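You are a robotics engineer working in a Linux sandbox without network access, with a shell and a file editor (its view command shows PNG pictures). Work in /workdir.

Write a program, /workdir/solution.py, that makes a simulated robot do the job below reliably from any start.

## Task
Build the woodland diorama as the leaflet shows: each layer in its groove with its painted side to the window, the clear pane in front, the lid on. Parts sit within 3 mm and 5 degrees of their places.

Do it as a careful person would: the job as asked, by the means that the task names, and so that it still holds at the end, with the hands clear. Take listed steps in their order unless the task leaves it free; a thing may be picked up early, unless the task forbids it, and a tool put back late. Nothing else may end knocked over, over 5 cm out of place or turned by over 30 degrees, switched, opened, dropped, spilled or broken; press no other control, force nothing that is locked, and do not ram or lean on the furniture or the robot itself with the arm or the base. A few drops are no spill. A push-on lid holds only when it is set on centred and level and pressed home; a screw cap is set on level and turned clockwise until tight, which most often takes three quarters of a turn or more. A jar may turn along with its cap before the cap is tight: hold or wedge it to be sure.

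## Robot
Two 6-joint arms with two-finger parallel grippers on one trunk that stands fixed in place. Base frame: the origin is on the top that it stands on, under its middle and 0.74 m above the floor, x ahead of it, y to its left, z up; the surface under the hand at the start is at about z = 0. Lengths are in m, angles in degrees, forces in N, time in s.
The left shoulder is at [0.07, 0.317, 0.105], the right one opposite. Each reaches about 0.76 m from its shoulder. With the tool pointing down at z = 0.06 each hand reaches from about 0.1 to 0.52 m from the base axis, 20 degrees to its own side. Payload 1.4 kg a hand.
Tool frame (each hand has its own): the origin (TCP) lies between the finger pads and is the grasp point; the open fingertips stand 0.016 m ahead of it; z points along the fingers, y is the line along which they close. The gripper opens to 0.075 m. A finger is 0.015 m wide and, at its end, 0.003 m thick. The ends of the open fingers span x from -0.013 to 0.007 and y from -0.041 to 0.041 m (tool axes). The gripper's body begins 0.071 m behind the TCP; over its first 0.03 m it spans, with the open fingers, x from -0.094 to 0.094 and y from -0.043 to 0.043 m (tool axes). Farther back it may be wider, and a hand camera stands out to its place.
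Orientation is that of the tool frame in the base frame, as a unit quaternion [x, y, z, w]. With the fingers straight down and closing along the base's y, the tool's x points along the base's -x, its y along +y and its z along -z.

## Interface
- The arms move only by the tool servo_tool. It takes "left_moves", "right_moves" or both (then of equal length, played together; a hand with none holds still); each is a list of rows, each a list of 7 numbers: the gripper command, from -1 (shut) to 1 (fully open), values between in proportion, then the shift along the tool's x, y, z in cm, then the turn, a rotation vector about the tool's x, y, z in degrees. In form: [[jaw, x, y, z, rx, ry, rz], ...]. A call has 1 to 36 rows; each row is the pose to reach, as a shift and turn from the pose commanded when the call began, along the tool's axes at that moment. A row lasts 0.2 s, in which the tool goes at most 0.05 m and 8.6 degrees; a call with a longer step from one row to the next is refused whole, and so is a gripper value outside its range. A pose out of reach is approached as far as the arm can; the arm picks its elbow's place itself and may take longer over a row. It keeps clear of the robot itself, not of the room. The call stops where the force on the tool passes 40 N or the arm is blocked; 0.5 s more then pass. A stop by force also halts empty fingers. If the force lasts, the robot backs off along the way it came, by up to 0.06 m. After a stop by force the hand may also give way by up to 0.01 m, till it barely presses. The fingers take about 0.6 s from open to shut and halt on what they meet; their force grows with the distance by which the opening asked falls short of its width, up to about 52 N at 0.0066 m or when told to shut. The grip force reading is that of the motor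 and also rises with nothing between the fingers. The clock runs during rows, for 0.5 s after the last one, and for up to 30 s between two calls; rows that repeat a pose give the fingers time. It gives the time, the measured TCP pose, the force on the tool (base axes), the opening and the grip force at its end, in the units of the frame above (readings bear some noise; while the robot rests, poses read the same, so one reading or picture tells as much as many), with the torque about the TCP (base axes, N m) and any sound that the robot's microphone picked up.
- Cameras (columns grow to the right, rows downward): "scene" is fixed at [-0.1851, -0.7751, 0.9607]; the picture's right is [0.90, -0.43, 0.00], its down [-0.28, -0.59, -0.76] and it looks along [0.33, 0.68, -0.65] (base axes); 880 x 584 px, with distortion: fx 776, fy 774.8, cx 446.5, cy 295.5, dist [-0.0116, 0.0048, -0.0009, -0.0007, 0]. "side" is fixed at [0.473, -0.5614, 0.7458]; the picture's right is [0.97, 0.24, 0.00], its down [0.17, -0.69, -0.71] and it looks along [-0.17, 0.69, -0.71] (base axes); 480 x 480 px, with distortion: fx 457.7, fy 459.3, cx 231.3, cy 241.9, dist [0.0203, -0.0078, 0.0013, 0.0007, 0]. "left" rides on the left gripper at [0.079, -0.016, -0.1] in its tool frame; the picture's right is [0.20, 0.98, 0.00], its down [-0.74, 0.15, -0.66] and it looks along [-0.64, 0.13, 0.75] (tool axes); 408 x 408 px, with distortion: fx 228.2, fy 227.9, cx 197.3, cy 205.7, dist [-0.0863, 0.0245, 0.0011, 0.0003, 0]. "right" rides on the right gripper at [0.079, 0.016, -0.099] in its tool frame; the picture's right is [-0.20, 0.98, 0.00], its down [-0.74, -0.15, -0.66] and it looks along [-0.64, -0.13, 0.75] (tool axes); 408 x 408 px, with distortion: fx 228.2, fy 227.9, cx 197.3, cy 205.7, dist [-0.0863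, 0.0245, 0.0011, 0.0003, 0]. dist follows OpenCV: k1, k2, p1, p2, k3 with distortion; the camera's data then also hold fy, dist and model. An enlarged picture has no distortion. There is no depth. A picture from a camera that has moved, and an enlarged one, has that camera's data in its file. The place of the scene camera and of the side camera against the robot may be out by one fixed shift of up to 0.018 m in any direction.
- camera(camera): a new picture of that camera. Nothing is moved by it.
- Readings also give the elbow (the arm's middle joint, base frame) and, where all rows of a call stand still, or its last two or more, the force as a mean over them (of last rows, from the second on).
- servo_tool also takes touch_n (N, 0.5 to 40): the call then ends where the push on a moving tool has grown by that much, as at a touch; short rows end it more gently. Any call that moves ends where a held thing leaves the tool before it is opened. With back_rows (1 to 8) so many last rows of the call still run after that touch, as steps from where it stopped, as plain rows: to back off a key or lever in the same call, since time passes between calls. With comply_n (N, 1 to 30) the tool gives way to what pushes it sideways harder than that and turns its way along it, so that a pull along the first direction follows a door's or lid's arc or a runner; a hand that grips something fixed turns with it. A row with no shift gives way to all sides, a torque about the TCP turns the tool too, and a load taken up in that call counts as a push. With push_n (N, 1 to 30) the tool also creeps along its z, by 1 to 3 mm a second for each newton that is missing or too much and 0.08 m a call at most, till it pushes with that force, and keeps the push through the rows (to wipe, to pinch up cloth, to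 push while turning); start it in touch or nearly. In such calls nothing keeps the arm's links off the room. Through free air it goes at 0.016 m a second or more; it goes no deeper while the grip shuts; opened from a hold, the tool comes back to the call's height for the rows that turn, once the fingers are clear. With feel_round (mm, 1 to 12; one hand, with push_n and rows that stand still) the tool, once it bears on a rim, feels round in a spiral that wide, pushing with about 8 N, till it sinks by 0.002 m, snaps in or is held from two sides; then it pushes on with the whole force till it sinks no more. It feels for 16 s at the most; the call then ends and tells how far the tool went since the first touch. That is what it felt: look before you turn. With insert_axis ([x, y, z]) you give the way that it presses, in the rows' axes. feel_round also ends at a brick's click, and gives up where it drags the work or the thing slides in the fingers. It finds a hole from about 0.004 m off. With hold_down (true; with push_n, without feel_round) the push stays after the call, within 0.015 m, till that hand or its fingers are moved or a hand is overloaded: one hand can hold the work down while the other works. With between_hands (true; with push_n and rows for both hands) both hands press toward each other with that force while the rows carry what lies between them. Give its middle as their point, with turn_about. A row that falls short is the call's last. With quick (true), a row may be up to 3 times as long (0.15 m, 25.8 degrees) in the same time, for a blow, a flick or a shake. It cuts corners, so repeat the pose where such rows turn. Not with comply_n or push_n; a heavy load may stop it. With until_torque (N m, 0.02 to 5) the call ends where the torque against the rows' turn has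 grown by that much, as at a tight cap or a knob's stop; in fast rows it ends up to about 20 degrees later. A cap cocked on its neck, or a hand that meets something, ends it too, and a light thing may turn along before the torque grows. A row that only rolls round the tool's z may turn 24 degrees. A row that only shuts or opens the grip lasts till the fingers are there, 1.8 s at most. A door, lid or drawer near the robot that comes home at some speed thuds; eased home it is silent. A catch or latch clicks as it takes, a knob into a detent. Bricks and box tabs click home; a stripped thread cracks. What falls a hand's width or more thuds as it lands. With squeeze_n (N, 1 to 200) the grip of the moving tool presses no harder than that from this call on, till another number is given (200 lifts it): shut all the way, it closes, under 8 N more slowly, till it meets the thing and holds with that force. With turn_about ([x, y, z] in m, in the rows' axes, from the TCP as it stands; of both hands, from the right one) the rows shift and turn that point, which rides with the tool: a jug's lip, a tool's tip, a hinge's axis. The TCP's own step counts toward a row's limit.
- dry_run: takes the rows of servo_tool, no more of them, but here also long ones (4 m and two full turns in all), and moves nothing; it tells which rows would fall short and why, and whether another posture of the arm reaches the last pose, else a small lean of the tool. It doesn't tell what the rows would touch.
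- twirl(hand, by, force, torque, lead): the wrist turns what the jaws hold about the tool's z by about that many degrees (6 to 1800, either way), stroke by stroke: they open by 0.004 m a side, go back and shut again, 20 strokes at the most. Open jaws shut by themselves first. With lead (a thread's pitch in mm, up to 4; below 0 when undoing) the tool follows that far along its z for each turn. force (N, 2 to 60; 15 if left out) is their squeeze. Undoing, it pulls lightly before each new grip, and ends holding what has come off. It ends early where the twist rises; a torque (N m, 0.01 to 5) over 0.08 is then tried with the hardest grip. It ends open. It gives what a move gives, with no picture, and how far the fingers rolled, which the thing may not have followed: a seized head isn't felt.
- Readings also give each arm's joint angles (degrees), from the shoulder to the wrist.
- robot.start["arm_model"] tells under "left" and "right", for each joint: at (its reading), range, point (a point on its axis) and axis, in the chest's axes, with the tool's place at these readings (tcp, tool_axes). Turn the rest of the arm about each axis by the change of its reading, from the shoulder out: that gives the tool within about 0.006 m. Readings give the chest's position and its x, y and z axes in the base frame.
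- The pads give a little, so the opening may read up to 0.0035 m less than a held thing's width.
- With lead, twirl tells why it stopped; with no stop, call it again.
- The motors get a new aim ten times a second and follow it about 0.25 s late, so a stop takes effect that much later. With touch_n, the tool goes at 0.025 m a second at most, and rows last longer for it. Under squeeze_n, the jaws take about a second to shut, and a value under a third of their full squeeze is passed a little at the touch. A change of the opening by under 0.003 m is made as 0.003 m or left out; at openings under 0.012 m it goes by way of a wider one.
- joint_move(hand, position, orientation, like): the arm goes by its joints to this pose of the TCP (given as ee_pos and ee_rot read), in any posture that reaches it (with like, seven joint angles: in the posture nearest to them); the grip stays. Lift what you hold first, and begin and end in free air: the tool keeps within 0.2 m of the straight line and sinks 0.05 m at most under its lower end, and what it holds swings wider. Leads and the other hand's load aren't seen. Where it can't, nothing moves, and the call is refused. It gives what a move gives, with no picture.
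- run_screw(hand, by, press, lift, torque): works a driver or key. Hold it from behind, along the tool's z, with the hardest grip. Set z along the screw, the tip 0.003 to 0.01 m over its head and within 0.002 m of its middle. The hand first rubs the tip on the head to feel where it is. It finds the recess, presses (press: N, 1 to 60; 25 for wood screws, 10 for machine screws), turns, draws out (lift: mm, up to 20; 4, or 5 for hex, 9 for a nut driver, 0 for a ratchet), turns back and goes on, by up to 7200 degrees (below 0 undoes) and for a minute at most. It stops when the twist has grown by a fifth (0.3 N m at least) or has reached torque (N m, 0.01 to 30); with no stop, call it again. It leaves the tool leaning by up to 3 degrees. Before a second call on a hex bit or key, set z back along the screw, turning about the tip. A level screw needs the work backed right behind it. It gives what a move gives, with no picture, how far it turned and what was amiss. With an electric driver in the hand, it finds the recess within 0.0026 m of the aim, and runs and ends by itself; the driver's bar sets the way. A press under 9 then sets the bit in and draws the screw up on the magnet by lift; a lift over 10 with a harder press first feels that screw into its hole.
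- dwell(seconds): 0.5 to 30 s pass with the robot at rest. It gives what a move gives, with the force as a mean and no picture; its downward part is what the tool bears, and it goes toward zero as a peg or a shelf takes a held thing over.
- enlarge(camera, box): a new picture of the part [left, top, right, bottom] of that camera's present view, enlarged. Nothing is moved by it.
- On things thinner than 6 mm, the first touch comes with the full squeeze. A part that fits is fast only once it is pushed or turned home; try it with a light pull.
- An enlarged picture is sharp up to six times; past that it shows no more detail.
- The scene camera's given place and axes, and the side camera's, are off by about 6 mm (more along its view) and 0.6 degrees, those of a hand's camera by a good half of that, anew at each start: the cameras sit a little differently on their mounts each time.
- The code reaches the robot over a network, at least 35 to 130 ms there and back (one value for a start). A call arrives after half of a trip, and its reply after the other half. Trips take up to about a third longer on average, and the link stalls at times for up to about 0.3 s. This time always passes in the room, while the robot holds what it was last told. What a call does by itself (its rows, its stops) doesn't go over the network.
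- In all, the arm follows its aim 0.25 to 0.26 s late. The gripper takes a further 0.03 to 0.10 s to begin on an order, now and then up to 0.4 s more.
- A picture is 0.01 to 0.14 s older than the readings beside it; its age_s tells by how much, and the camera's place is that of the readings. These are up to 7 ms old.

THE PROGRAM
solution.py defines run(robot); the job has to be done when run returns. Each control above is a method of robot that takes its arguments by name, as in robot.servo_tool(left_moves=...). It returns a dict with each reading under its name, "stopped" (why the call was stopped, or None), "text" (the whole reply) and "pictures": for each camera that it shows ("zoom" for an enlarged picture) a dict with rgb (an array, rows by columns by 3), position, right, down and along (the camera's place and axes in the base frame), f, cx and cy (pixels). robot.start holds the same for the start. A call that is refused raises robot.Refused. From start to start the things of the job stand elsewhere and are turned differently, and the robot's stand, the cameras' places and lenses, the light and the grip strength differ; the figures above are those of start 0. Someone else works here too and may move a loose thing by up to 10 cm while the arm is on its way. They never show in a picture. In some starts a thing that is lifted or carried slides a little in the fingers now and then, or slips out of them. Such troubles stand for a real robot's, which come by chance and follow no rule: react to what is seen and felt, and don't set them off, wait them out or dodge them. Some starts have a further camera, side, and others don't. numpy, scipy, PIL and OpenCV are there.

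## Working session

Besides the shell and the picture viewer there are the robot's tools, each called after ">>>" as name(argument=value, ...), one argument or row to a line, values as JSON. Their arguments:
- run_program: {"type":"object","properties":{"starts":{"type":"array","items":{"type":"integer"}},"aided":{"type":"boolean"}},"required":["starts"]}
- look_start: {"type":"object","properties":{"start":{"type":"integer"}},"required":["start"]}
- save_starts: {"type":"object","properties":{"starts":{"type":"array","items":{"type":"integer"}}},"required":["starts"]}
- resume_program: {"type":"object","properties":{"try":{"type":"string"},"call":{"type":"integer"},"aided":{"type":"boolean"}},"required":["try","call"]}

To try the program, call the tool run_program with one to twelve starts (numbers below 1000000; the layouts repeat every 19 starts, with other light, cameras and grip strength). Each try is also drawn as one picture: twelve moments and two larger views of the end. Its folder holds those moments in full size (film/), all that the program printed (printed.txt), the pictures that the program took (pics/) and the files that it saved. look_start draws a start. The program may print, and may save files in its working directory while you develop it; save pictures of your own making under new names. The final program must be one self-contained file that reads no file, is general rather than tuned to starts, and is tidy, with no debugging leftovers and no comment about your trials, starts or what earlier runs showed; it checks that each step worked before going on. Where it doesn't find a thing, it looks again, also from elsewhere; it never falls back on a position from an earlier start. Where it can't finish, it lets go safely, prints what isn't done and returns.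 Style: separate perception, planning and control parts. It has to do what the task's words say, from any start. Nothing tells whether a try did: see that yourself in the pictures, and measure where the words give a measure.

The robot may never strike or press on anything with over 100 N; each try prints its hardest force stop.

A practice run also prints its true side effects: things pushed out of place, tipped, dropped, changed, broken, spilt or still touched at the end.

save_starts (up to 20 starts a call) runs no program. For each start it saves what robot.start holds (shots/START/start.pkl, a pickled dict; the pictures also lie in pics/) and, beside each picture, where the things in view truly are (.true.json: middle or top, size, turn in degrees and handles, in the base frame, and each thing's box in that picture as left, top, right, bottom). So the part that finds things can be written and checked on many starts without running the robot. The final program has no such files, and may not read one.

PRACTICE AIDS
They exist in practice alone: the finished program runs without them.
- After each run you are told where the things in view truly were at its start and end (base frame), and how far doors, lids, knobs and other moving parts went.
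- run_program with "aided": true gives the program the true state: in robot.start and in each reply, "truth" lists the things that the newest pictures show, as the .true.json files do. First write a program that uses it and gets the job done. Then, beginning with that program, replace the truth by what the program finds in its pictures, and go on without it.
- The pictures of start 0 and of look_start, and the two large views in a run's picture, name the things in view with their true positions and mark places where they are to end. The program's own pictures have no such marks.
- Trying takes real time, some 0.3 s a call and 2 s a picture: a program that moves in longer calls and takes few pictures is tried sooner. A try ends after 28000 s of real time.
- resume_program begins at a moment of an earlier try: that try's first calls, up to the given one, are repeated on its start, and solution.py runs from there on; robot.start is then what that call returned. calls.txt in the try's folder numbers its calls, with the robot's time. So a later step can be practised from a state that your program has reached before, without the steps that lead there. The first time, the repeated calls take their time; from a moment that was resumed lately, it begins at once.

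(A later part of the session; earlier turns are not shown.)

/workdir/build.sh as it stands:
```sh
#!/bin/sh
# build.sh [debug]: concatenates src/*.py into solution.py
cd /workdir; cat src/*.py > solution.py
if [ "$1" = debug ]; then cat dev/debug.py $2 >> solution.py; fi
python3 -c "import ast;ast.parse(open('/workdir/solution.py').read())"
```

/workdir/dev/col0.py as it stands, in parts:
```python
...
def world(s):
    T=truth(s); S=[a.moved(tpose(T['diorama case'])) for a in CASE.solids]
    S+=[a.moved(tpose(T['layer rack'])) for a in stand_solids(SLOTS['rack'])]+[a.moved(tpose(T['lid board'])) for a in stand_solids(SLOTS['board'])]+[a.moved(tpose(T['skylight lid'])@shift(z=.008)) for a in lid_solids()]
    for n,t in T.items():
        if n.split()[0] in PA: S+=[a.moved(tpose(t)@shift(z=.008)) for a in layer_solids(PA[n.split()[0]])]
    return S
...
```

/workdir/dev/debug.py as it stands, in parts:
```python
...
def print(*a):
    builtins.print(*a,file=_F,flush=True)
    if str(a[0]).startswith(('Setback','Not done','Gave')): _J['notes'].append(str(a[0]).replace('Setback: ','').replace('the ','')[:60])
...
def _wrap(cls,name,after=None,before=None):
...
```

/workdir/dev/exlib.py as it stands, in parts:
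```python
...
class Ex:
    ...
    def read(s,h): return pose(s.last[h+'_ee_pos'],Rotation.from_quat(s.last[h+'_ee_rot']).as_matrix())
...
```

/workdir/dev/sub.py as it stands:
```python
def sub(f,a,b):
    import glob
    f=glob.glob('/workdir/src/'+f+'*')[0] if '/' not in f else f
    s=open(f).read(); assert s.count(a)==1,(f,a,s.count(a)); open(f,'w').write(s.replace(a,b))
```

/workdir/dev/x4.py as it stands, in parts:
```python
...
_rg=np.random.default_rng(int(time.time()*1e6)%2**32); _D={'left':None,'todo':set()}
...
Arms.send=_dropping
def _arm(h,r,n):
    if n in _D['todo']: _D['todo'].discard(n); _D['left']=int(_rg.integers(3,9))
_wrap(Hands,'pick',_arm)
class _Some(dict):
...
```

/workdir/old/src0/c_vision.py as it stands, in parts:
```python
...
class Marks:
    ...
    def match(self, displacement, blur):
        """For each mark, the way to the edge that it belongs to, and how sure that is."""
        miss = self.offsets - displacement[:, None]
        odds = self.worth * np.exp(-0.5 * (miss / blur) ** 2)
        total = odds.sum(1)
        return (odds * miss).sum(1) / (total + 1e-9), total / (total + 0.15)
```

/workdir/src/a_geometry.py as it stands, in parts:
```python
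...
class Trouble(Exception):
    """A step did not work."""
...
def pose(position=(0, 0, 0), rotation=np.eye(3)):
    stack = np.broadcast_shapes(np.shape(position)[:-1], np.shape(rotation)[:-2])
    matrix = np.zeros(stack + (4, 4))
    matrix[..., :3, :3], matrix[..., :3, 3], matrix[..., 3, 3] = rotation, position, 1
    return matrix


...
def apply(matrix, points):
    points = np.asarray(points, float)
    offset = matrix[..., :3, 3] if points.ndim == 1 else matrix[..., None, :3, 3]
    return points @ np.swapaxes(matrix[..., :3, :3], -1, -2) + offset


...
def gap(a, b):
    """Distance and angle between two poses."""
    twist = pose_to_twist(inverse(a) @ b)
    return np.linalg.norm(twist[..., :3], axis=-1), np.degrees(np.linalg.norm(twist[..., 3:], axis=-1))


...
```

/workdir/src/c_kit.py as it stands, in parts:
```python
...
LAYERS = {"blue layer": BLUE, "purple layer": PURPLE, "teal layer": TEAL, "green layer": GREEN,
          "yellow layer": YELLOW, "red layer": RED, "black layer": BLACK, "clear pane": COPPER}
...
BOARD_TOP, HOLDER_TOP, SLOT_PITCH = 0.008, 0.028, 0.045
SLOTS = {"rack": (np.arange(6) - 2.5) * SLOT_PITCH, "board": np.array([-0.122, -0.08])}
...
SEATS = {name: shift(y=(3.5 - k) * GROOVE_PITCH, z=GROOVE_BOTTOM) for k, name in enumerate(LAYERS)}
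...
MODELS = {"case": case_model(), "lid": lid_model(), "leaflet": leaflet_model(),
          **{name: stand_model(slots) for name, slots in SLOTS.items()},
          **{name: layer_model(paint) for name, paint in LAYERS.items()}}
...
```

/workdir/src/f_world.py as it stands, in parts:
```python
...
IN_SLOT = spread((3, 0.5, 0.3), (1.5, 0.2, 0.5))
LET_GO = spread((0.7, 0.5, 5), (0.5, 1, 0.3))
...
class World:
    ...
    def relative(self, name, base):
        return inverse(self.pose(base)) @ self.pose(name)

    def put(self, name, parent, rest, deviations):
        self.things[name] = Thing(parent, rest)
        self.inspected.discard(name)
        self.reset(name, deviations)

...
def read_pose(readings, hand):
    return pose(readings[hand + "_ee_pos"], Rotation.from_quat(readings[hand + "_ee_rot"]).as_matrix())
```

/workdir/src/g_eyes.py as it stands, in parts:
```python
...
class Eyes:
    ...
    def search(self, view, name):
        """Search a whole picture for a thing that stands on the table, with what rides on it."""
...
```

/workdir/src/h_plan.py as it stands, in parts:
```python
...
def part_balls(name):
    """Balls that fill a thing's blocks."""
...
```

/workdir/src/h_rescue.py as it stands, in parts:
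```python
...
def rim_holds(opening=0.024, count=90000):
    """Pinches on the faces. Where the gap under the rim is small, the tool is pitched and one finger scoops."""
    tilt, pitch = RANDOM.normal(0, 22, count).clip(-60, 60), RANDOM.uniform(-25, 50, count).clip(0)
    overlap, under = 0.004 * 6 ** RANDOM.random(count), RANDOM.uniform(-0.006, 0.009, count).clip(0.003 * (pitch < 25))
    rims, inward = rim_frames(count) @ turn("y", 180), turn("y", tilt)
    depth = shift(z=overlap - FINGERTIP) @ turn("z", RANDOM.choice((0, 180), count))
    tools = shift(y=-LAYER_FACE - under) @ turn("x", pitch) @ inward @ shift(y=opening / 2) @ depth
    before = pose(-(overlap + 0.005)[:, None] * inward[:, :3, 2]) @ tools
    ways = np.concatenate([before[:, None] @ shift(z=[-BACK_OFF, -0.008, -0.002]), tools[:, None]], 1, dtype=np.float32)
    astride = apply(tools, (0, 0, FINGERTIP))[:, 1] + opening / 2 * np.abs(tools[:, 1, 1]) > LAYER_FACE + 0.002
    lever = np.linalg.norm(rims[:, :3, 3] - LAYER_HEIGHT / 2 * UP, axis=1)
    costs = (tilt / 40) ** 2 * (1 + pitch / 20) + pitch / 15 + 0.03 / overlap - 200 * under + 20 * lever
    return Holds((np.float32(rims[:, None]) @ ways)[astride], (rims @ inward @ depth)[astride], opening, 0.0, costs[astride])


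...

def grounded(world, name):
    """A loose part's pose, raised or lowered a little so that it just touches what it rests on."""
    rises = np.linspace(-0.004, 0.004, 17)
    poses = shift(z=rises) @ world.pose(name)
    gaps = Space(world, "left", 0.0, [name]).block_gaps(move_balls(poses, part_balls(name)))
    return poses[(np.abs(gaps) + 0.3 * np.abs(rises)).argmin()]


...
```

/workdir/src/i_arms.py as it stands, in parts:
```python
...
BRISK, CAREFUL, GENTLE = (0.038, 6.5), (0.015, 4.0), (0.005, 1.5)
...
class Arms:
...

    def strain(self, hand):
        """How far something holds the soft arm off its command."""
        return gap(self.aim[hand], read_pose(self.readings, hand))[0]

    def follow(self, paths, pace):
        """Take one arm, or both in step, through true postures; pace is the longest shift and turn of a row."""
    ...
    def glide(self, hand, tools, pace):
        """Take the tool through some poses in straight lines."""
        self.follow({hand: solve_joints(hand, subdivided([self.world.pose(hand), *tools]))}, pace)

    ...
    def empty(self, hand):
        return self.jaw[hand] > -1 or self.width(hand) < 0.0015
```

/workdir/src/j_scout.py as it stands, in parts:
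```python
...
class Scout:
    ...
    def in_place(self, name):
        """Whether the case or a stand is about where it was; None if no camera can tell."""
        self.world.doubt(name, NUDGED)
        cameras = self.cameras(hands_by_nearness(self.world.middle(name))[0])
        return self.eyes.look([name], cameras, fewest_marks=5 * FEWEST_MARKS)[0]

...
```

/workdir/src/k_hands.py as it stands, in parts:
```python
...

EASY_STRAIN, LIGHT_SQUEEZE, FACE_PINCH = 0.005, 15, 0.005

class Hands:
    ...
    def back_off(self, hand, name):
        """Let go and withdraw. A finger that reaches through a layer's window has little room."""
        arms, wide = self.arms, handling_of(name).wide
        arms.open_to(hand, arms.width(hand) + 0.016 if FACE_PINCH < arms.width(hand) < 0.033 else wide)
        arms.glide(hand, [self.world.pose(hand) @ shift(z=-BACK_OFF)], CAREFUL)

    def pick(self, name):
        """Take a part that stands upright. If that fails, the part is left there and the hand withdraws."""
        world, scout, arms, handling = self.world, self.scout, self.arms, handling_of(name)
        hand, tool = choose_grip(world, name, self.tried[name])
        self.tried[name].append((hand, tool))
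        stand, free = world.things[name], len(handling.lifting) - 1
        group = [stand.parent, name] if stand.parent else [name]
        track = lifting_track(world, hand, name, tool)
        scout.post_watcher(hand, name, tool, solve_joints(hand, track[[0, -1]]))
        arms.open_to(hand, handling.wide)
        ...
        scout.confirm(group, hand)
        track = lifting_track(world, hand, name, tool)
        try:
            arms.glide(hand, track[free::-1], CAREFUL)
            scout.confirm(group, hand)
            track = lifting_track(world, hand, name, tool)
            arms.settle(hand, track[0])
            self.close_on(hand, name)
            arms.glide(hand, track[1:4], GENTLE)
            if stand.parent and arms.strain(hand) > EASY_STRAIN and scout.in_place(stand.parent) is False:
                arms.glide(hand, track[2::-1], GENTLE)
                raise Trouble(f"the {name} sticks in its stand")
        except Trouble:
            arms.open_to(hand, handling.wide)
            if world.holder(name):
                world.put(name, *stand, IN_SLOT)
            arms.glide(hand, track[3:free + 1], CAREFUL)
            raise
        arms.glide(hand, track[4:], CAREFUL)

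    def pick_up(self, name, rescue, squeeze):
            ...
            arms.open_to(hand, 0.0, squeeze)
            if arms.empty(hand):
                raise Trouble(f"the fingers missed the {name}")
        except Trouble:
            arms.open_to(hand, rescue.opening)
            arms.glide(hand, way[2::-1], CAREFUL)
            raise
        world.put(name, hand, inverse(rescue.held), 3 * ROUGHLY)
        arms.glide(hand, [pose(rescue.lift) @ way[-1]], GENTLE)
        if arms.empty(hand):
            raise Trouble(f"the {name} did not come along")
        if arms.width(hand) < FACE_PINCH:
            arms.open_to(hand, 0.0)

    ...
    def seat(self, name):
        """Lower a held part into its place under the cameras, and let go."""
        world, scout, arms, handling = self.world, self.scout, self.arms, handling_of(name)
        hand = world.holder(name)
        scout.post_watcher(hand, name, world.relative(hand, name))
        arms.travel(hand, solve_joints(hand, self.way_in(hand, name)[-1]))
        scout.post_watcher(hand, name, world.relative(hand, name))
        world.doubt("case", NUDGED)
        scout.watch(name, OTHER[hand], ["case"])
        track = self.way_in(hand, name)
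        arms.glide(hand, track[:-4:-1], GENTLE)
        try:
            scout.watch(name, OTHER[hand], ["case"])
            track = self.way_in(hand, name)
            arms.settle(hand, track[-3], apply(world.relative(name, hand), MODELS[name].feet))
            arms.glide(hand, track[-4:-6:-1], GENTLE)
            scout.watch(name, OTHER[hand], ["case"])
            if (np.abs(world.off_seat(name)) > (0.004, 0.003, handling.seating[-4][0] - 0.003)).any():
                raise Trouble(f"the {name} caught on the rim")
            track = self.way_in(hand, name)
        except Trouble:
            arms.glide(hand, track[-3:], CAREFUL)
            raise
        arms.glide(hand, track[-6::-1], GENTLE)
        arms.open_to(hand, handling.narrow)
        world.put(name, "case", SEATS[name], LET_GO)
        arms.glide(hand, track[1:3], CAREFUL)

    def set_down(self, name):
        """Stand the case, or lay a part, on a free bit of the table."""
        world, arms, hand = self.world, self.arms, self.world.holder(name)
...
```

```bash
cd /workdir; cat src/f_world.py; sed -n 80,159p src/g_eyes.py; grep -n "def upright" -A4 src/*.py
```

```text
# ======================================================================
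# Perception: what is believed about the things, the arms and the cameras
# ======================================================================

Thing = namedtuple("Thing", "parent rest")

ON_TABLE = spread((25, 25, 0.2), (0.05, 0.05, 6))
IN_SLOT = spread((3, 0.5, 0.3), (1.5, 0.2, 0.5))
LET_GO = spread((0.7, 0.5, 5), (0.5, 1, 0.3))
SEATED = spread((0.7, 0.5, 0.3), (0.5, 0.2, 0.3))
NUDGED = spread((2, 2, 0), (0, 0, 1))
ROUGHLY = spread(2, 2)
MODEL_ERROR = spread(0.2, 0.1)
GREAT_DOUBT = 0.014
JOINT_PLAY = np.array([0.15, 0.12, 0.15, 0.25, 0.25, 0.3])


class World:
    """One Kalman filter over the things' poses and the errors of the arms and cameras.

    A thing rides on its parent: the table (None), another thing or a hand.
    """

    def __init__(self, start):
        self.mean, self.cov, self.places = np.zeros(0), np.zeros((0, 0)), {}
        self.things, self.motors, self.opening = {}, {}, {}
        self.missing, self.inspected = {"case", *SLOTS}, set()
        self.cameras = {name: View(name, picture) for name, picture in start["pictures"].items()}
        self.mounts = {hand: inverse(read_pose(start, hand)) @ self.cameras[hand].pose for hand in HANDS}
        for name in self.cameras:
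            if name in HANDS:
                self.forget_bend(name)
            else:
                self.reset((name, "mount"), spread(13, 0.8))
        self.note_readings(start)

    def fork(self):
        """A copy that can come to believe something else. The cameras stay shared."""
        return copy.deepcopy(self, {id(self.cameras): self.cameras})

    def adopt(self, fork):
        vars(self).update(vars(fork))

    def forget_bend(self, hand):
        """Start afresh on how an arm and its camera differ from their readings."""
        self.reset((hand, "mount"), spread(3, 0.4))
        self.reset((hand, "offset"), [1.2, 1.5, 2, 2, 2, 2])
        self.reset((hand, "sag"), [0, 0.12, 0.2, 0.5, 0.5, 0.5])
        self.reset((hand, "slack"), [0, 0.2, 0.2, 0.4, 0.4, 0.4])
        self.reset((hand, "play"), JOINT_PLAY)

    def reset(self, key, deviations):
        """Start some unknowns afresh, at zero."""
        if key not in self.places:
            self.places[key] = len(self.mean) + np.arange(len(deviations))
            self.mean, self.cov = np.pad(self.mean, (0, len(deviations))), np.pad(self.cov, (0, len(deviations)))
        self.fade(key, np.zeros(len(deviations)), deviations)

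    def fade(self, key, keep, deviations):
        """Keep only a share of what is known about some unknowns, and add doubt."""
        place = self.places[key]
        self.mean[place] *= keep
        self.cov[:, place] *= keep
        self.cov[place] *= keep[:, None]
        self.cov[place, place] += np.square(deviations)

    def doubt(self, name, deviations):
        self.fade(name, np.ones(6), deviations)

    def doubt_grip(self, name):
        """A held part may have slid between the fingers, or swung about the pinch."""
        pinch = self.relative(self.things[name].parent, name) @ shift(z=PINCH)
        slides = spread((1.5, 0.5, 1.5), (2, 6, 4)) if name not in LAYERS else spread((3, 0.1, 3), (0.1, 5, 0.1))
        twists = np.array([pose_to_twist(pinch @ twist_to_pose(slide) @ inverse(pinch)) for slide in np.diag(slides / 100)])
        self.cov[np.ix_(self.places[name], self.places[name])] += 1e4 * twists.T @ twists

    def value(self, key):
        return self.mean[self.places[key]]

    def note_readings(self, readings):
        for hand in HANDS:
            motors = solve_joints(hand, read_pose(readings, hand))
            keep = np.exp(-np.abs(motors - self.motors.get(hand, motors)) / 20)
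            self.fade((hand, "play"), keep, JOINT_PLAY * np.sqrt(1 - keep ** 2))
            self.motors[hand], self.opening[hand] = motors, round(readings[hand + "_width"], 3)

    def bend(self, hand, joints):
        """What the true joint angles have more than the motors read."""
        torques = gravity_torques(hand, joints)
        return (self.value((hand, "offset")) + self.value((hand, "play")) + self.value((hand, "sag")) * torques
                + self.value((hand, "slack")) * np.tanh(torques / 0.05))

    def joints(self, hand):
        return self.motors[hand] + self.bend(hand, self.motors[hand])

    def motors_for(self, hand, joints):
        return joints - self.bend(hand, joints - self.bend(hand, joints))

    def mount(self, hand):
        return self.mounts[hand] @ twist_to_pose(self.value((hand, "mount")))

    def camera_pose(self, name):
        if name in HANDS:
            return self.pose(name) @ self.mount(name)
        return self.cameras[name].pose @ twist_to_pose(self.value((name, "mount")))

    def pose(self, name):
        """The true pose of a thing or of a hand's tool."""
        if name is None:
            return np.eye(4)
        if name in HANDS:
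            return tool_pose(name, self.joints(name))
        thing = self.things[name]
        return self.pose(thing.parent) @ thing.rest @ twist_to_pose(self.value(name))

    def relative(self, name, base):
        return inverse(self.pose(base)) @ self.pose(name)

    def put(self, name, parent, rest, deviations):
        self.things[name] = Thing(parent, rest)
        self.inspected.discard(name)
        self.reset(name, deviations)

    def move(self, name, change):
        """Believe a thing to be a known step away, and keep all that was learnt."""
        (parent, rest), learnt = self.things[name], twist_to_pose(self.value(name))
        self.things[name] = Thing(parent, rest @ learnt @ change @ inverse(learnt))
        return self

    @contextmanager
    def lacking(self, name):
        """For a while, a thing may be anywhere."""
        thing = self.things.pop(name)
        self.missing.add(name)
        try:
            yield
        finally:
            self.things[name] = thing
            self.missing.discard(name)

    def outline(self, name):
        return apply(self.pose(name), FALLEN_MODELS.get(name, MODELS[name]).bounds)

    def middle(self, name):
        return self.outline(name).mean(0)

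    def off_seat(self, name):
        """How far a part's lower corners are from their places, in the case's axes."""
        return apply(self.relative(name, "case"), MODELS[name].feet) - apply(SEATS[name], MODELS[name].feet)

    def holder(self, name):
        parent = self.things[name].parent
        return parent if parent in HANDS else None

    def riders(self, name):
        return [other for other, thing in self.things.items() if thing.parent == name]

    def bodies(self, without):
        return [(MODELS[name], self.pose(name)) for name in self.things if name != without]

    def robot_balls(self, hand):
        return np.concatenate(arm_balls(hand, self.joints(hand), gripper_balls(hand, self.opening[hand])))

    def sight(self, view, name):
        """What a view should show of a thing and of what rides on it."""
        back = inverse(self.pose(name))
        bodies = {other: (MODELS[other], back @ self.pose(other)) for other in self.things}
        members = [bodies.pop(other) for other in [name] + self.riders(name)]
        balls = np.concatenate([POLE_BALLS] + [self.robot_balls(hand) for hand in HANDS])
        return Sight(view, members, list(bodies.values()), move_balls(inverse(self.camera_pose(view.camera)), balls))

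    def in_camera(self, camera, name):
        return lambda: inverse(self.camera_pose(camera)) @ self.pose(name)

    def fit(self, view, name, quick=False):
        expected, _, cov = self.sensitivity(self.in_camera(view.camera, name))
        if not quick and name in PITCHES and np.sqrt(cov[0, 0] + cov[1, 1]) > GREAT_DOUBT:
            return fit_widely(self.sight(view, name), expected, cov, PITCHES[name])
        return fit_edges(self.sight(view, name), expected, cov)

    def sensitivity(self, measure):
        """A pose that depends on the unknowns, how its twist changes with them, and its covariance."""
        expected = measure()
        back, slopes = inverse(expected), np.zeros((6, len(self.mean)))
        for place in self.places.values():
            kept = self.mean[place]
            self.mean[place] = kept + 1e-5
            matters = np.abs(measure() - expected).max() > 1e-12
            for index, nudge in zip(place, np.eye(6) * 1e-5) if matters else ():
                self.mean[place] = kept + nudge
                slopes[:, index] = (back @ measure())[(0, 1, 2, 2, 0, 1), (3, 3, 3, 1, 2, 0)] / 1e-5
            self.mean[place] = kept
        return expected, slopes, slopes @ self.cov @ slopes.T + np.diag(MODEL_ERROR ** 2)

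    def learn(self, measure, fit):
        """Take in a fit that began from the present belief about a pose."""
        before = self.mean.copy()
        for _ in range(2):
            expected, slopes, prior = self.sensitivity(measure)
            gain = self.cov @ slopes.T @ np.linalg.inv(prior)
            self.mean = before + gain @ (pose_to_twist(inverse(expected) @ fit.pose) + slopes @ (self.mean - before))
        weight = np.linalg.solve(np.eye(6) + fit.information @ prior, fit.information)
        self.cov = self.cov - self.cov @ slopes.T @ weight @ slopes @ self.cov
        self.cov = (self.cov + self.cov.T) / 2


def read_pose(readings, hand):
    return pose(readings[hand + "_ee_pos"], Rotation.from_quat(readings[hand + "_ee_rot"]).as_matrix())
                trial.put("lid", name, LID_ON_BOARD, ON_TABLE / 3)
        best, best_merit = None, 0.0
        yaws = np.arange(-110, -69, YAW_STEP) if name == "leaflet" else np.arange(0, 360, YAW_STEP)
        for place in likely_places(trial.sight(view, name), trial.camera_pose(view.camera), yaws):
            trial.put(name, None, place, ON_TABLE)
            fit = trial.fit(view, name, quick=True)
            if fit.count > 5 * FEWEST_MARKS and fit.score > GOOD_FIT + 0.12 * (name == "leaflet"):
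                merit = trial.sight(view, name).merit(fit) + 0.1 * (place[0, 1] > 0)
                if merit > max(best_merit, 1.18):
                    best, best_merit = (place, fit), merit
        if best:
            trial.put(name, None, best[0], ON_TABLE)
            fit = max(best[1], trial.fit(view, name), key=trial.sight(view, name).merit)
            trial.learn(trial.in_camera(view.camera, name), fit)
            trial.missing.discard(name)
            self.world.adopt(trial)
        return best is not None

    def tell_lookalikes_apart(self):
        """Of the case's poses that look alike, believe the one that suits all cameras best."""
        views = [self.close_up(camera, ["case"]) for camera in self.world.cameras
                 if self.marks_in_view(camera, "case") > 2 * FEWEST_MARKS]
        placed, trials = self.world.pose("case"), []
        for change in CASE_LOOKALIKES:
            trial, merit = self.world.fork(), 0.02 * np.allclose(change, np.eye(4))
            trial.put("case", None, placed @ change, ON_TABLE / 8 if upright(placed) else ROUGHLY)
            for view in views:
                fit = trial.fit(view, "case")
                merit += trial.sight(view, "case").merit(fit)
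                if fit.score > GOOD_FIT:
                    trial.learn(trial.in_camera(view.camera, "case"), fit)
            trials.append((merit, trial))
        self.world.adopt(max(trials, key=lambda pair: pair[0])[1])
        self.world.inspected.add("case")

    def take_in(self, view, first=None):
        """Measure the standing things that are known, and search the view for the others. Gives those that seemed moved."""
        known = sorted(set(STANDING) & set(self.world.things), key=lambda name: (name != first, STANDING.index(name)))
        moved = [name for name in known if self.measure(view, name, 2 * FEWEST_MARKS) is False and name != "leaflet"]
        for name in STANDING:
            if name in moved or name not in known:
                self.search(view, name)
        return moved

    def glimpse(self, view):
        """A glimpse is a view with the world as it was believed to be then."""
        return view, self.world.fork()

    def name_layers(self, glimpses):
        """Tell by their paint which layer stands in which slot and which way round, and whether the rack is a slot off."""
        readings = []
        for change in RACK_LOOKALIKES:
            evidence = sum(paint_evidence(view, world.fork().move("rack", change)) for view, world in glimpses) + (0.1, 0)
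            order = linear_sum_assignment(evidence.max(2), maximize=True)
            readings.append((evidence[order], order[1], change))
        evidence, order, change = max(readings, key=lambda reading: reading[0].max(1).sum())
        self.world.move("rack", change).doubt("rack", NUDGED)
        for slot, name, ways in zip(UNKNOWN_LAYERS, np.take(list(LAYERS), order).tolist(), evidence):
            stand, rest = self.world.things.pop(slot)
            self.world.put(name, stand, rest @ turn("z", 180 * ways.argmax() * (name not in EITHER_WAY_ROUND)), IN_SLOT)


def paint_evidence(view, world):
    """How much a view speaks for each layer, either way round, being the one in each slot."""
    evidence = np.zeros((len(UNKNOWN_LAYERS), len(LAYERS), 2))
    for row, slot in enumerate(UNKNOWN_LAYERS):
        sight, in_camera = world.sight(view, slot), world.in_camera(view.camera, slot)()
        for (column, name), way in product(enumerate(LAYERS), (0, 1)):
            sight.members = [(MODELS[name], turn("z", 180 * way))]
            match = sight.colour_match(in_camera)
            evidence[row, column, way] = (match - 0.3).sum() / (len(match) + 30)
    return evidence


def find_part(name, glimpses, prior):
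    """The pose of a part that suits some glimpses best, and its score."""
    model = FALLEN_MODELS[name]
    probes = probes_of(model, glimpses[0][0])
    return likeliest_pose(model, [Clues(world.sight(view, "rack"), world.camera_pose(view.camera), world.bodies(name), probes)
                                  for view, world in glimpses], prior)
src/a_geometry.py:119:def upright(matrix):
src/a_geometry.py-120-    return matrix[2, 2] > 0.999
src/a_geometry.py-121-
src/a_geometry.py-122-
src/a_geometry.py-123-def ball_row(start, end, radius):
```

```bash
cd /workdir; cat runs/02[4-9]_*/debug.txt runs/034*/debug.txt | grep "^Setback" | sed -E 's/(blue|purple|teal|green|yellow|red|black) layer|clear pane/L/; s/row [0-9]+/row/; s/(left|right) (hand|arm)/H/' | cut -c1-100 | sort | uniq -c | sort -rn; grep -l "rack is not where\|board is not where\|sticks" runs/02[4-9]_*/debug.txt runs/034*/debug.txt; cat runs/02[4-9]_*/debug.txt runs/034*/debug.txt | grep -c "^pick \["
python3 - <<'EOF'
import glob,re,numpy as np
A=[];B=[]
for f in glob.glob('/workdir/runs/02[7-9]_*/debug.txt')+glob.glob('/workdir/runs/034*/debug.txt'):
    L=open(f).read().split('\n'); inpick=False
    for i,l in enumerate(L):
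        if re.match(r'^\w+ \[',l): inpick=l.startswith('pick [')
        if inpick and l.startswith('  grip'):
            c=[x for x in L[i+1:i+12] if 'strain' in x][:2]
            if any('stopped' in x for x in c): continue
            v=[(float(re.search(r'strain (\S+)',x)[1]),eval(re.search(r'F (\[.*?\])',x)[1])[2]) for x in c]
            A.append(v[0]);B.append(v[1])
for X in A,B: print(len(X),np.percentile(X,[0,1,10,50,90,99,100],axis=0).T.round(1).tolist())
EOF
```

```text
     25 Setback: the lid caught on the rim.
     23 Setback: the L caught on the rim.
     14 Setback: the case is not where it was expected.
     13 Setback: no grip takes the L to its place.
     12 Setback: the fingers missed the L.
     12 Setback: the H has nowhere to look from.
     12 Setback: the H has no room for what it holds.
     11 Setback: the rack is not to be found.
     10 Setback: stopped in row (H): the held thing left the tool; the commanded pose is now the measured on
      8 Setback: the L is out of reach.
      6 Setback: this grip does not take the L to its place.
      4 Setback: a move fell short.
      2 Setback: the L is not where it was expected.
      1 Setback: the rack is not where it was expected.
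      1 Setback: stopped in row (H): the force on the tool passed its limit at 44 N (the readings are from a
      1 Setback: no grip stands the case up.
      1 Setback: a move was refused: row steps farther than a row can; nothing moved.
runs/034_start238/debug.txt
586
343 [[0.3, 0.6, 1.3, 2.3, 4.5, 7.1, 16.2], [-4.4, -3.4, -2.6, -1.2, 0.4, 1.2, 2.4]]
343 [[0.3, 0.5, 1.2, 2.5, 4.5, 10.1, 17.4], [-3.9, -3.8, -2.9, -1.5, 0.2, 1.4, 2.3]]
```

```bash
cd /workdir; python3 - <<'EOF'
import glob,re,numpy as np
for f in sorted(glob.glob('/workdir/runs/02[7-9]_*/debug.txt')+glob.glob('/workdir/runs/034*/debug.txt')):
    L=open(f).read().split('\n'); inpick=False
    for i,l in enumerate(L):
        if re.match(r'^\w+ \[',l): inpick=l.startswith('pick ['); head=l
        if inpick and l.startswith('  grip'):
            c=[x for x in L[i+1:i+12] if 'strain' in x][:2]
            if any('stopped' in x for x in c): continue
            if max(float(re.search(r'strain (\S+)',x)[1]) for x in c)>7:
                print(f[14:26],head[:20],re.sub(' +',' ',l)[:70])
                for x in L[i+1:i+6]:
                    if not x.startswith(' '): break
                    print('    ',re.sub(' +',' ',x)[:110])
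EOF
```

```text
027_start194 pick ['clear pane']   grip left pinch [-53.1 0. 87.6] z [0.94, -0.0, -0.34] w 0.0032 59.9
      call291 left rows11 lag [ 0.1 -0.3 -0.2 0. 0.1 -0.2] strain 6.0 F [0.5, -0.1, -0.9] w 0.0032 
      fit#419 left board 0.73 n176 c0.80/181 [ 2.8 -1.6 3. 0.1 -0.3 -0.1]
      call293 left rows6 lag [ 0. -0.2 -1.3 0.9 0.1 -0.2] strain 8.9 F [-0.1, -1.2, -1.8] w 0.0032 
027_start208 pick ['teal layer']   grip left pinch [-53.7 -0. 86.5] z [0.98, -0.0, -0.18] w 0.0031 54.8
      call79 left rows12 lag [-0.1 -0.7 0.2 0.7 0.2 -0.1] strain 5.3 F [0.3, 0.5, -1.5] w 0.0031 
      fit#133 left board 0.68 n267 c0.93/466 [ 0.4 1.5 1. 0. -0.1 0.2]
      call81 left rows11 lag [-0.1 -0.5 0.3 -1.2 0.2 -0.2] strain 9.4 F [1.5, -4.6, 1.0] w 0.0031 
027_start209 pick ['purple layer'  grip right pinch [53.5 0. 86. ] z [-0.87, -0.0, -0.5] w 0.0032 51.8
      call60 right rows11 lag [ 0. 0.5 -0.6 0.8 -0.2 0.2] strain 3.8 F [-1.2, -4.5, -1.6] w 0.0032 
      call61 right rows10 lag [ 0.1 -0.2 -0.5 -0.7 -0.2 0.1] strain 9.0 F [1.0, 0.7, -0.6] w 0.0032 
027_start210 pick ['purple layer'  grip right pinch [52. 0. 87.2] z [-0.94, 0.0, -0.33] w 0.0031 56.6
      call87 right rows11 lag [ 0. -1. 0.4 1.3 0.3 -0.5] strain 6.0 F [-0.2, -0.8, -2.3] w 0.0031 
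      fit#126 right rack 0.76 n279 c0.84/529 [-0.8 0.8 2.8 0.1 0.2 -0.1]
      call89 right rows11 lag [ 0.1 -0.8 -0. 0.3 0.6 -0.4] strain 8.5 F [0.3, 4.7, 0.7] w 0.0031 
027_start210 pick ['yellow layer'  grip right pinch [51.9 -0. 86.1] z [-0.94, 0.0, -0.34] w 0.0031 57.1
      call275 right rows11 lag [-0.1 -0.5 -1.1 2.4 0.4 -1. ] strain 6.4 F [-1.2, 0.4, -1.3] w 0.0031 
      fit#267 right rack 0.74 n331 c0.89/435 [-1.1 -1.1 2.6 0.1 0.3 -0.1]
      call277 right rows11 lag [ 0.1 -0.7 -0.3 0.5 0.8 -0.7] strain 9.3 F [0.7, 2.8, 0.3] w 0.0031 
027_start210 pick ['lid'] t=647.4  grip right pinch [-0.7 2.6 44.5] z [-0.14, 0.49, -0.86] w 0.0231 57.1
      call417 right rows10 lag [-0.3 0.4 -2.9 1.3 -0.1 -1.1] strain 16.2 F [-0.1, 0.5, -3.0] w 0.0231 
      fit#358 side board 0.72 n174 c0.91/131 [-1.3 5.2 -0.5 0.1 0.1 -0.2]
      call419 right rows7 lag [-0.2 0.7 -3.5 1.7 -0.2 -1.1] strain 17.4 F [0.5, -0.3, -3.6] w 0.0231 
027_start215 pick ['purple layer'  grip right pinch [52.4 0. 86. ] z [-0.94, 0.0, -0.34] w 0.0032 58.1
      call54 right rows11 lag [-0. -0.8 0.2 0.2 0.2 -0.2] strain 6.5 F [0.4, 0.4, -2.1] w 0.0032 
      fit#112 left rack 0.75 n216 c0.81/248 [-2.8 2.9 2.5 0.3 0.3 0.5]
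      call56 right rows11 lag [ 0.1 -0.5 0. -1.2 0. -0.2] strain 10.2 F [0.2, 4.2, 1.5] w 0.0032 
027_start215 pick ['yellow layer'  grip right pinch [53.8 -0. 86.8] z [-0.94, 0.0, -0.35] w 0.0032 57.8
      call135 right rows11 lag [ 0. -0.3 -0.4 1. -0.1 0.3] strain 4.0 F [-0.7, -1.2, -2.2] w 0.0032 
      call136 right rows11 lag [-0. -0.7 0.5 -1.3 0.1 0.5] strain 9.4 F [1.2, 4.0, -1.1] w 0.0032 
027_start232 pick ['teal layer']   grip left pinch [-52.4 0. 85.9] z [0.98, 0.0, -0.18] w 0.0032 60.3
      call183 left rows12 lag [ 0. -0.6 -0.3 0.7 0.1 0.1] strain 7.3 F [-0.3, -1.4, -1.1] w 0.0032 
      fit#417 left board 0.67 n289 c0.84/490 [ 0.4 0.2 3. 0.1 -0.3 0.3]
      call185 left rows11 lag [-0.1 0.1 -1.4 1.2 0.3 0.1] strain 5.1 F [-0.9, 1.0, -1.5] w 0.0032 
027_start232 pick ['clear pane']   grip left pinch [-53.1 0. 87.8] z [0.94, 0.0, -0.34] w 0.0032 60.1
      call338 left rows11 lag [ 0. -0.8 0.2 0.1 0.2 -0. ] strain 7.1 F [-0.3, 0.0, -1.0] w 0.0032 
      fit#533 scene board 0.79 n302 c0.88/325 [ 2.8 -2.1 -0.2 0. 0. -0.9]
      call340 left rows6 lag [-0. -0.3 0. -0.3 0.2 0. ] strain 4.4 F [-0.5, 2.1, -2.1] w 0.0032 
028_start217 pick ['blue layer']   grip right pinch [53.7 -0. 85.9] z [-0.94, -0.0, -0.35] w 0.0031 57.9
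      call30 right rows11 lag [-0. -0.4 -0.5 0.5 0.1 0.2] strain 6.8 F [0.0, 0.0, -2.0] w 0.0031 
      fit#101 right rack 0.79 n638 c0.81/917 [-0.9 0.7 2.8 0. 0.3 0. ]
      call32 right rows11 lag [-0. -0.3 -0.2 -1. 0.2 0.1] strain 10.0 F [1.6, 3.6, -0.3] w 0.0031 
028_start217 pick ['green layer']  grip right pinch [53.9 -0. 86.9] z [-0.98, 0.0, -0.17] w 0.0031 58.5
      call137 right rows11 lag [-0.1 -0.4 -0.8 0.9 0.1 -0. ] strain 7.1 F [0.7, 0.2, -2.3] w 0.0031 
      fit#169 left rack 0.72 n403 c0.84/510 [ 2. 1.5 0.5 0.3 -0.2 0.1]
      call139 right rows11 lag [ 0. 0.7 -1.3 1.3 -0.2 0. ] strain 2.7 F [-2.9, -3.8, -1.7] w 0.0031 
028_start217 pick ['yellow layer'  grip right pinch [54.1 0. 86.9] z [-0.94, -0.0, -0.35] w 0.0031 57.8
      call166 right rows11 lag [-0.1 0. -1. 1.2 0.1 -0. ] strain 3.2 F [0.2, -2.7, -1.7] w 0.0031 
      call167 right rows11 lag [ 0. -0.4 -0.1 -1. -0.1 -0.2] strain 10.2 F [-0.1, 3.7, 0.2] w 0.0031 
028_start221 pick ['purple layer'  grip right pinch [51.8 -0. 88.9] z [-0.94, -0.0, -0.34] w 0.0031 50.9
      call59 right rows11 lag [-0.1 -0.7 0.2 0.3 -0.1 0.1] strain 5.3 F [1.9, 3.6, 0.4] w 0.0031 
      fit#115 right rack 0.72 n283 c0.65/576 [-1.2 -0.6 2.8 0. 0.5 0.1]
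      call61 right rows11 lag [-0. -0.8 0.7 -1.6 -0. 0.2] strain 10.0 F [0.6, 3.7, 0.7] w 0.0031 
028_start221 pick ['yellow layer'  grip right pinch [53.4 -0. 83.4] z [-0.94, 0.0, -0.34] w 0.0031 50.9
      call144 right rows12 lag [-0.1 -0.3 0.1 0.6 -0.2 -0. ] strain 2.2 F [-1.5, -3.6, -1.2] w 0.0031 
      call145 right rows11 lag [-0.1 -0.7 0.4 -1.5 0.3 0.6] strain 11.1 F [1.7, 3.8, 0.4] w 0.0031 
028_start227 pick ['teal layer']   grip left pinch [-53.7 0. 87.6] z [0.98, -0.0, -0.18] w 0.0032 55.2
      call98 left rows11 lag [-0.1 -1.1 1.3 -0.1 0.3 0. ] strain 4.2 F [0.0, 1.0, -1.6] w 0.0032 
      call99 left rows11 lag [-0.1 -0.8 1. -2. 0.2 0. ] strain 9.1 F [1.1, -3.2, -0.1] w 0.0032 
029_start229 pick ['yellow layer'  grip right pinch [53.9 0. 87.4] z [-0.94, -0.0, -0.34] w 0.0031 57.0
      call202 right rows11 lag [ 0. -0.1 -1. 1.5 -0.3 -0.2] strain 3.7 F [0.3, -0.5, -1.2] w 0.0031 
      call203 right rows11 lag [-0. -0.7 0.3 -0.7 0.2 0.2] strain 8.6 F [1.5, 5.1, 1.2] w 0.0031 
029_start234 pick ['yellow layer'  grip right pinch [53.1 -0. 83.9] z [-0.94, 0.0, -0.34] w 0.0031 58.5
      call143 right rows12 lag [ 0.1 -0.4 -0.2 0.8 -0.2 -0.1] strain 3.6 F [-1.3, -2.1, -1.3] w 0.0031 
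      call144 right rows11 lag [ 0. -0.7 0.6 -1.3 0.3 0.3] strain 8.7 F [1.6, 4.8, 0.7] w 0.0031 
034_start236 pick ['blue layer']   grip right pinch [53.1 -0. 87.6] z [-0.94, -0.0, -0.34] w 0.003 57.7
      call31 right rows12 lag [ 0. -0.4 -0.1 0.5 -0.1 0.2] strain 3.9 F [0.4, -1.9, -1.3] w 0.003 
      call32 right rows11 lag [-0. -0.5 0.2 -1.3 -0.1 0.1] strain 9.8 F [1.4, 4.5, 0.4] w 0.003 
034_start236 pick ['yellow layer'  grip right pinch [53.2 -0. 85.8] z [-0.94, -0.0, -0.35] w 0.0032 57.8
      call165 right rows12 lag [-0. -0.4 0.1 0.5 -0.1 0.1] strain 2.7 F [0.6, 1.2, -0.1] w 0.0032 
      call166 right rows11 lag [-0.1 -0.7 0.6 -1.2 -0. -0.1] strain 8.5 F [1.2, 3.8, -0.3] w 0.0032 
034_start240 pick ['blue layer']   grip right pinch [53. 0. 85.4] z [-0.94, -0.0, -0.34] w 0.0032 50.4
      call34 right rows11 lag [ 0.1 -0. 0.3 0.2 0. -0. ] strain 3.5 F [-3.1, -5.0, -1.5] w 0.0032 
      call35 right rows11 lag [-0. -0.1 -0.7 -0.6 0.4 0.5] strain 9.8 F [3.0, 4.7, 0.7] w 0.0032 
034_start240 pick ['green layer']  grip right pinch [52.4 -0. 87.4] z [-0.99, 0.0, -0.17] w 0.0032 50.8
      call122 right rows13 lag [-0. -0.4 -0.4 -0.6 -0.3 -0.6] strain 9.8 F [3.4, 4.3, -0.4] w 0.0032 
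      fit#159 right rack 0.79 n219 c0.90/161 [-0.8 -1.7 2. 0.1 0.3 0.1]
      call124 right rows12 lag [ 0.2 -0.4 -0.4 0.7 -0.7 -0.6] strain 5.1 F [1.1, 3.1, 0.5] w 0.0032 
034_start240 pick ['yellow layer'  grip right pinch [53.2 -0. 87.1] z [-0.94, 0.0, -0.34] w 0.0032 50.5
      call149 right rows11 lag [ 0. 0. -0.8 1.2 -0.2 0. ] strain 1.8 F [-1.4, -2.6, -1.3] w 0.0032 
      call150 right rows11 lag [-0.1 -0.2 -0.2 -1. 0.2 0.4] strain 8.7 F [2.0, 3.9, 0.6] w 0.0032 
```

```bash
cd /workdir; python3 - <<'EOF'
exec(open('/workdir/dev/sub.py').read())
sub('k_',"EASY_STRAIN, LIGHT_SQUEEZE, FACE_PINCH = 0.005, 15, 0.005","LIGHT_SQUEEZE, FACE_PINCH = 15, 0.005")
sub('k_','''    def pick(self, name):
''','''    def lift(self, hand, name, way, stands):
        """Raise a part from the first of some poses of the tool. If one of some stands comes along, put it back."""
        self.arms.glide(hand, way[1:], GENTLE)
        if self.arms.empty(hand):
            raise Trouble(f"the {name} did not come along")
        for stand in stands:
            if self.scout.in_place(stand) is False:
                self.arms.glide(hand, way[-2::-1], GENTLE)
                self.back_off(hand, name)
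                raise Trouble(f"the {name} sticks in the {stand}")

    def pick(self, name):
''')
sub('k_','''            arms.glide(hand, track[1:4], GENTLE)
            if stand.parent and arms.strain(hand) > EASY_STRAIN and scout.in_place(stand.parent) is False:
                arms.glide(hand, track[2::-1], GENTLE)
                raise Trouble(f"the {name} sticks in its stand")
''','''            self.lift(hand, name, track[:4], group[:-1])
''')
sub('k_','''        arms.glide(hand, [pose(rescue.lift) @ way[-1]], GENTLE)
        if arms.empty(hand):
            raise Trouble(f"the {name} did not come along")
''','''        self.lift(hand, name, [way[-1], pose(rescue.lift) @ way[-1]], stands_touching(world, name))
''')
sub('i_','''    def strain(self, hand):
        """How far something holds the soft arm off its command."""
        return gap(self.aim[hand], read_pose(self.readings, hand))[0]

''','')
sub('h_r',"+ pitch / 15 +","+ np.sqrt(pitch) / 2 +")
sub('h_r','''def grounded(''','''def slotted_stand(world, name):
    """The stand in one of whose slots a fallen layer has landed upright, or None."""
    for stand, slots in SLOTS.items():
        placed = world.relative(name, stand)
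        x, y, z = placed[:3, 3]
        if placed[2, 2] > 0.995 and abs(x) < 0.06 and np.abs(slots - y).min() < 0.004 and abs(z - BOARD_TOP) < 0.004:
            return stand
    return None


def stands_touching(world, name):
    """Those of the case, the rack and the board in which a fallen layer may be wedged."""
    def touches(stand):
        points, bounds = apply(world.relative(name, stand), part_balls(name)[:, :3]), MODELS[stand].bounds
        return ((points > bounds.min(0)) & (points < bounds.max(0))).all(1).any()

    return [stand for stand in ("case", *SLOTS) if name in LAYERS and touches(stand)]


def grounded(''')
sub('l_','''            world.put(name, "case", SEATS[name], LET_GO)

    def retrieve''','''            world.put(name, "case", SEATS[name], LET_GO)
        elif name in LAYERS and (stand := slotted_stand(world, name)):
            world.put(name, stand, world.relative(name, stand), IN_SLOT)

    def retrieve''')
EOF
grep -n "strain" src/*.py; python3 --version; cat src/a_geometry.py | head -60; cat src/h_upright.py
```

```text
src/e_edges.py:145:        strain = ((twists - centre) @ stiffness * (twists - centre)).sum(1)
src/e_edges.py:146:        best = np.argmax(6 * share * sure.sum(1) - strain / 2)
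Python 3.13.15
"""Builds the woodland diorama: seven painted layers and a clear pane go into the grooves
of a case, back to front, and the lid goes on top.

Perception fits models of the kit to pictures, and one Kalman filter holds both where the
things are and how the arms and cameras differ from their readings. Planning picks a hand,
a grip and collision-free paths. Control carries them out and checks each step.
"""

import copy
from collections import namedtuple
from contextlib import contextmanager, suppress
from functools import lru_cache
from itertools import product

import cv2
import numpy as np
from scipy.optimize import linear_sum_assignment
from scipy.spatial import ConvexHull, cKDTree
from scipy.spatial.transform import Rotation


class Trouble(Exception):
    """A step did not work."""


class NoWay(Trouble):
    """A step could not be planned."""


class Hopeless(Exception):
    """Trying again would not help."""


# ======================================================================
# Geometry. Poses are 4x4 matrices, or stacks of them; lengths are in m,
# angles in degrees.
# ======================================================================

UP = np.array([0.0, 0.0, 1.0])
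RANDOM = np.random.default_rng(0)


def unit(v):
    v = np.asarray(v, float)
    return v / (np.linalg.norm(v, axis=-1, keepdims=True) + 1e-15)


def both(value):
    return -value, value


def pose(position=(0, 0, 0), rotation=np.eye(3)):
    stack = np.broadcast_shapes(np.shape(position)[:-1], np.shape(rotation)[:-2])
    matrix = np.zeros(stack + (4, 4))
    matrix[..., :3, :3], matrix[..., :3, 3], matrix[..., 3, 3] = rotation, position, 1
    return matrix


def shift(x=0.0, y=0.0, z=0.0):
    return pose(np.stack(np.broadcast_arrays(x, y, z), -1))


# ======================================================================
# Planning: standing the case up if it has been knocked over
# ======================================================================

CASE_OPENING, CASE_LIFT = 0.044, CASE_DROOP + 0.05


def between_stands(world):
    """The place for the case: within reach of both hands, with its window to the robot."""
    return on_table(0.3, np.mean([world.middle(stand)[1] for stand in SLOTS]), -90)


def faces_robot(placed):
    return upright(placed) and placed[0, 1] > 0.7


def case_places(world, count=1500):
    """Free places where the case could stand, the best first, and their costs."""
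    moves = RANDOM.normal(0, (0.05, 0.04, 50), (count, 3))
    costs = np.square(moves / (0.05, 0.04, 20)).clip(0, 6).sum(1) + HANDOVER_COST * (np.abs(moves[:, 2]) > 30)
    places, footprint = between_stands(world) @ on_table(*moves.T, HOVER), part_balls("case") * (1.2, 1.2, 1, 1)
    space = Space(world, "left", 0.0, ["case"])
    order = [index for index in np.argsort(costs) if space.block_gaps(move_balls(places[index], footprint)) > 0.004]
    return places[order], costs[order]


def case_holds(count=30000):
    """Pinches on the rim of a wall, if possible not on the window. Pitched fingers straighten the case as it rises."""
    quarter, flip = RANDOM.integers(4, size=count), RANDOM.choice((0, 180), count)
    offset, depth, tilt, pitch = RANDOM.uniform((-0.05, 0.012, -70, -30), (0.05, 0.025, 70, 30), (count, 4)).T
    walls = np.where(quarter % 2, RIB_FACE + WALL_OUTSIDE, END_INSIDE + END_OUTSIDE) / 2
    pinches = turn("z", 90 * quarter) @ shift(offset, walls, CASE_RIM - depth)
    tools = turn("z", flip) @ turn("y", 180 + tilt) @ shift(z=-PINCH)
    costs = 60 * np.abs(offset) + 0.05 / depth + (tilt / 40) ** 2 + (pitch / 15) ** 2 + np.array([2, 0, 20, 0])[quarter]
    ways = (pinches @ turn("x", pitch) @ tools)[:, None] @ shift(z=[-0.07, -BACK_OFF, -0.01, 0])
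    return Holds(ways, pinches @ tools, CASE_OPENING, 0.0, costs)


def plan_case_lift(world):
    """The best way for either hand to lift the case so that it can be stood up."""
    (places, place_costs), holds, options = case_places(world), case_holds(), []
    ways, lift = world.pose("case") @ holds.ways[:, [0, -1]], CASE_LIFT * UP
    for hand in HANDS:
        space, later = (Space(world, hand, holds.opening, [OTHER[hand], *names]) for names in ([], ["case"]))
        joints = solve_joints(hand, np.concatenate([ways, pose(lift) @ ways[:, 1:]], 1))
        margins = space.margin(joints).min(1)
        costs = holds.costs + (12 - margins).clip(0) / 4
        for index in np.nonzero(margins > 3)[0]:
            if all(costs[index] < option.cost for option in options) and space.clearance(joints[index, :2]).min() > 0.003:
                with suppress(NoWay):
                    cost = costs[index] + place_costs[setting_way(later, places @ holds.held[index], CASE_LIFT)[0]]
                    options.append(Rescue(cost, hand, holds.ways[index], holds.held[index], holds.opening, 0.0, lift))
    if not options:
        raise NoWay("no grip stands the case up")
    return min(options, key=lambda option: option.cost)


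def standing_way(world):
    """The tool's way down with the held case: to the best place that it can reach, or else straight down."""
    hand, below = world.holder("case"), shift(z=HOVER - world.outline("case")[:, 2].min()) @ world.pose("case")
    space = Space(world, hand, CASE_OPENING, [OTHER[hand], "case"])
    return setting_way(space, np.r_[case_places(world)[0], [below]] @ world.relative(hand, "case"), CASE_LIFT)[1]
```

```bash
cd /workdir; python3 - <<'EOF'
import glob,re
for f in sorted(glob.glob('/workdir/runs/014*/debug.txt')+glob.glob('/workdir/runs/02[4-9]_*/debug.txt')+glob.glob('/workdir/runs/034*/debug.txt')):
    L=open(f).read().split('\n')
    for i,l in enumerate(L):
        if re.match(r'^\w+ \[',l): head=l
        if l.startswith('  grip'): n=0
        if 'rows' in l: n=globals().get('n',0)+1
        if 'call' in l and 'left the tool' in l:
            F=[x for x in L[i:i+120] if 'FIND' in x and 'OnGround' in x][:2]
            print(f[14:26],head.split(' t=')[0],'move',n,re.search(r'rows\d+',l)[0],re.search(r'row \d+',l)[0],re.sub(' +',' ',F[-1].split('middle')[1]) if F else '', open(f.replace('debug','printed')).read()[:7])
EOF
```

```text
014_start106 seat ['black layer'] move 3 rows22 row 6  done=6 
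014_start107 seat ['teal layer'] move 3 rows17 row 10  done=2 
014_start112 seat ['lid'] move 3 rows17 row 4  done=8 
014_start121 pick ['black layer'] move 1 rows10 row 10  done=7 
014_start121 hand_over ['clear pane'] move 7 rows13 row 11  done=7 
024_start190 seat ['red layer'] move 3 rows16 row 7  [250.4 243.6 41.4] y [0.34, -0.7, -0.63] z [-0.27, 0.56, -0.78] done=9 
024_start191 seat ['lid'] move 3 rows16 row 5  [ 408. -171. 35.2] y [1.0, -0.08, -0.04] z [0.04, 0.04, 1.0] done=9 
024_start191 seat ['lid'] move 3 rows16 row 3  [ 404.1 -172.9 36.1] y [-1.0, 0.08, 0.0] z [0.0, 0.01, 1.0] done=9 
024_start198 seat ['lid'] move 3 rows16 row 5  [ 418.5 -150.3 34.8] y [1.0, -0.05, -0.03] z [0.03, 0.04, 1.0] done=8 
024_start201 seat ['red layer'] move 3 rows19 row 10  [243.3 0.8 66.4] y [0.69, -0.27, 0.67] z [-0.23, 0.8, 0.56] done=9 
026_start203 pick ['purple layer'] move 2 rows11 row 7  [218.7 254.9 6.2] y [-0.08, -0.03, 1.0] z [-0.94, -0.34, -0.09] done=9 
026_start206 seat ['red layer'] move 3 rows17 row 5  [321. 440.9 29.3] y [-0.0, -0.01, 1.0] z [-0.96, 0.27, -0.0] done=9 
027_start214 hand_over ['clear pane'] move 5 rows25 row 23  [228.7 7.9 6.8] y [-0.02, 0.05, -1.0] z [0.79, -0.61, -0.04] done=9 
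029_start218 seat ['teal layer'] move 3 rows17 row 5  [ 147.3 -618.1 8.1] y [-0.04, -0.06, 1.0] z [-0.84, 0.54, -0.0] done=9 
034_start238 pick ['yellow layer'] move 2 rows10 row 6  [291.5 324.9 57.1] y [1.0, -0.08, 0.01] z [-0.02, -0.02, 1.0] done=5 
```

```bash
cd /workdir; python3 - <<'EOF'
s=open('dev/x4.py').read()
s=s.replace("""def _arm(h,r,n):
    if n in _D['todo']: _D['todo'].discard(n); _D['left']=int(_rg.integers(3,9))
_wrap(Hands,'pick',_arm)""","""def _arm(h,r,hand,n):
    if n in _D['todo']: _D['todo'].discard(n); _D['left']=int(_rg.integers(7,32))
_wrap(Hands,'close_on',_arm)
_persist=persist
def persist(n,*a):
    try: _persist(n,*a)
    except Hopeless as h: print('Gave up',n)""")
open('dev/x4.py','w').write(s)
EOF
./build.sh debug dev/x4.py
```

```text
(no output)
```

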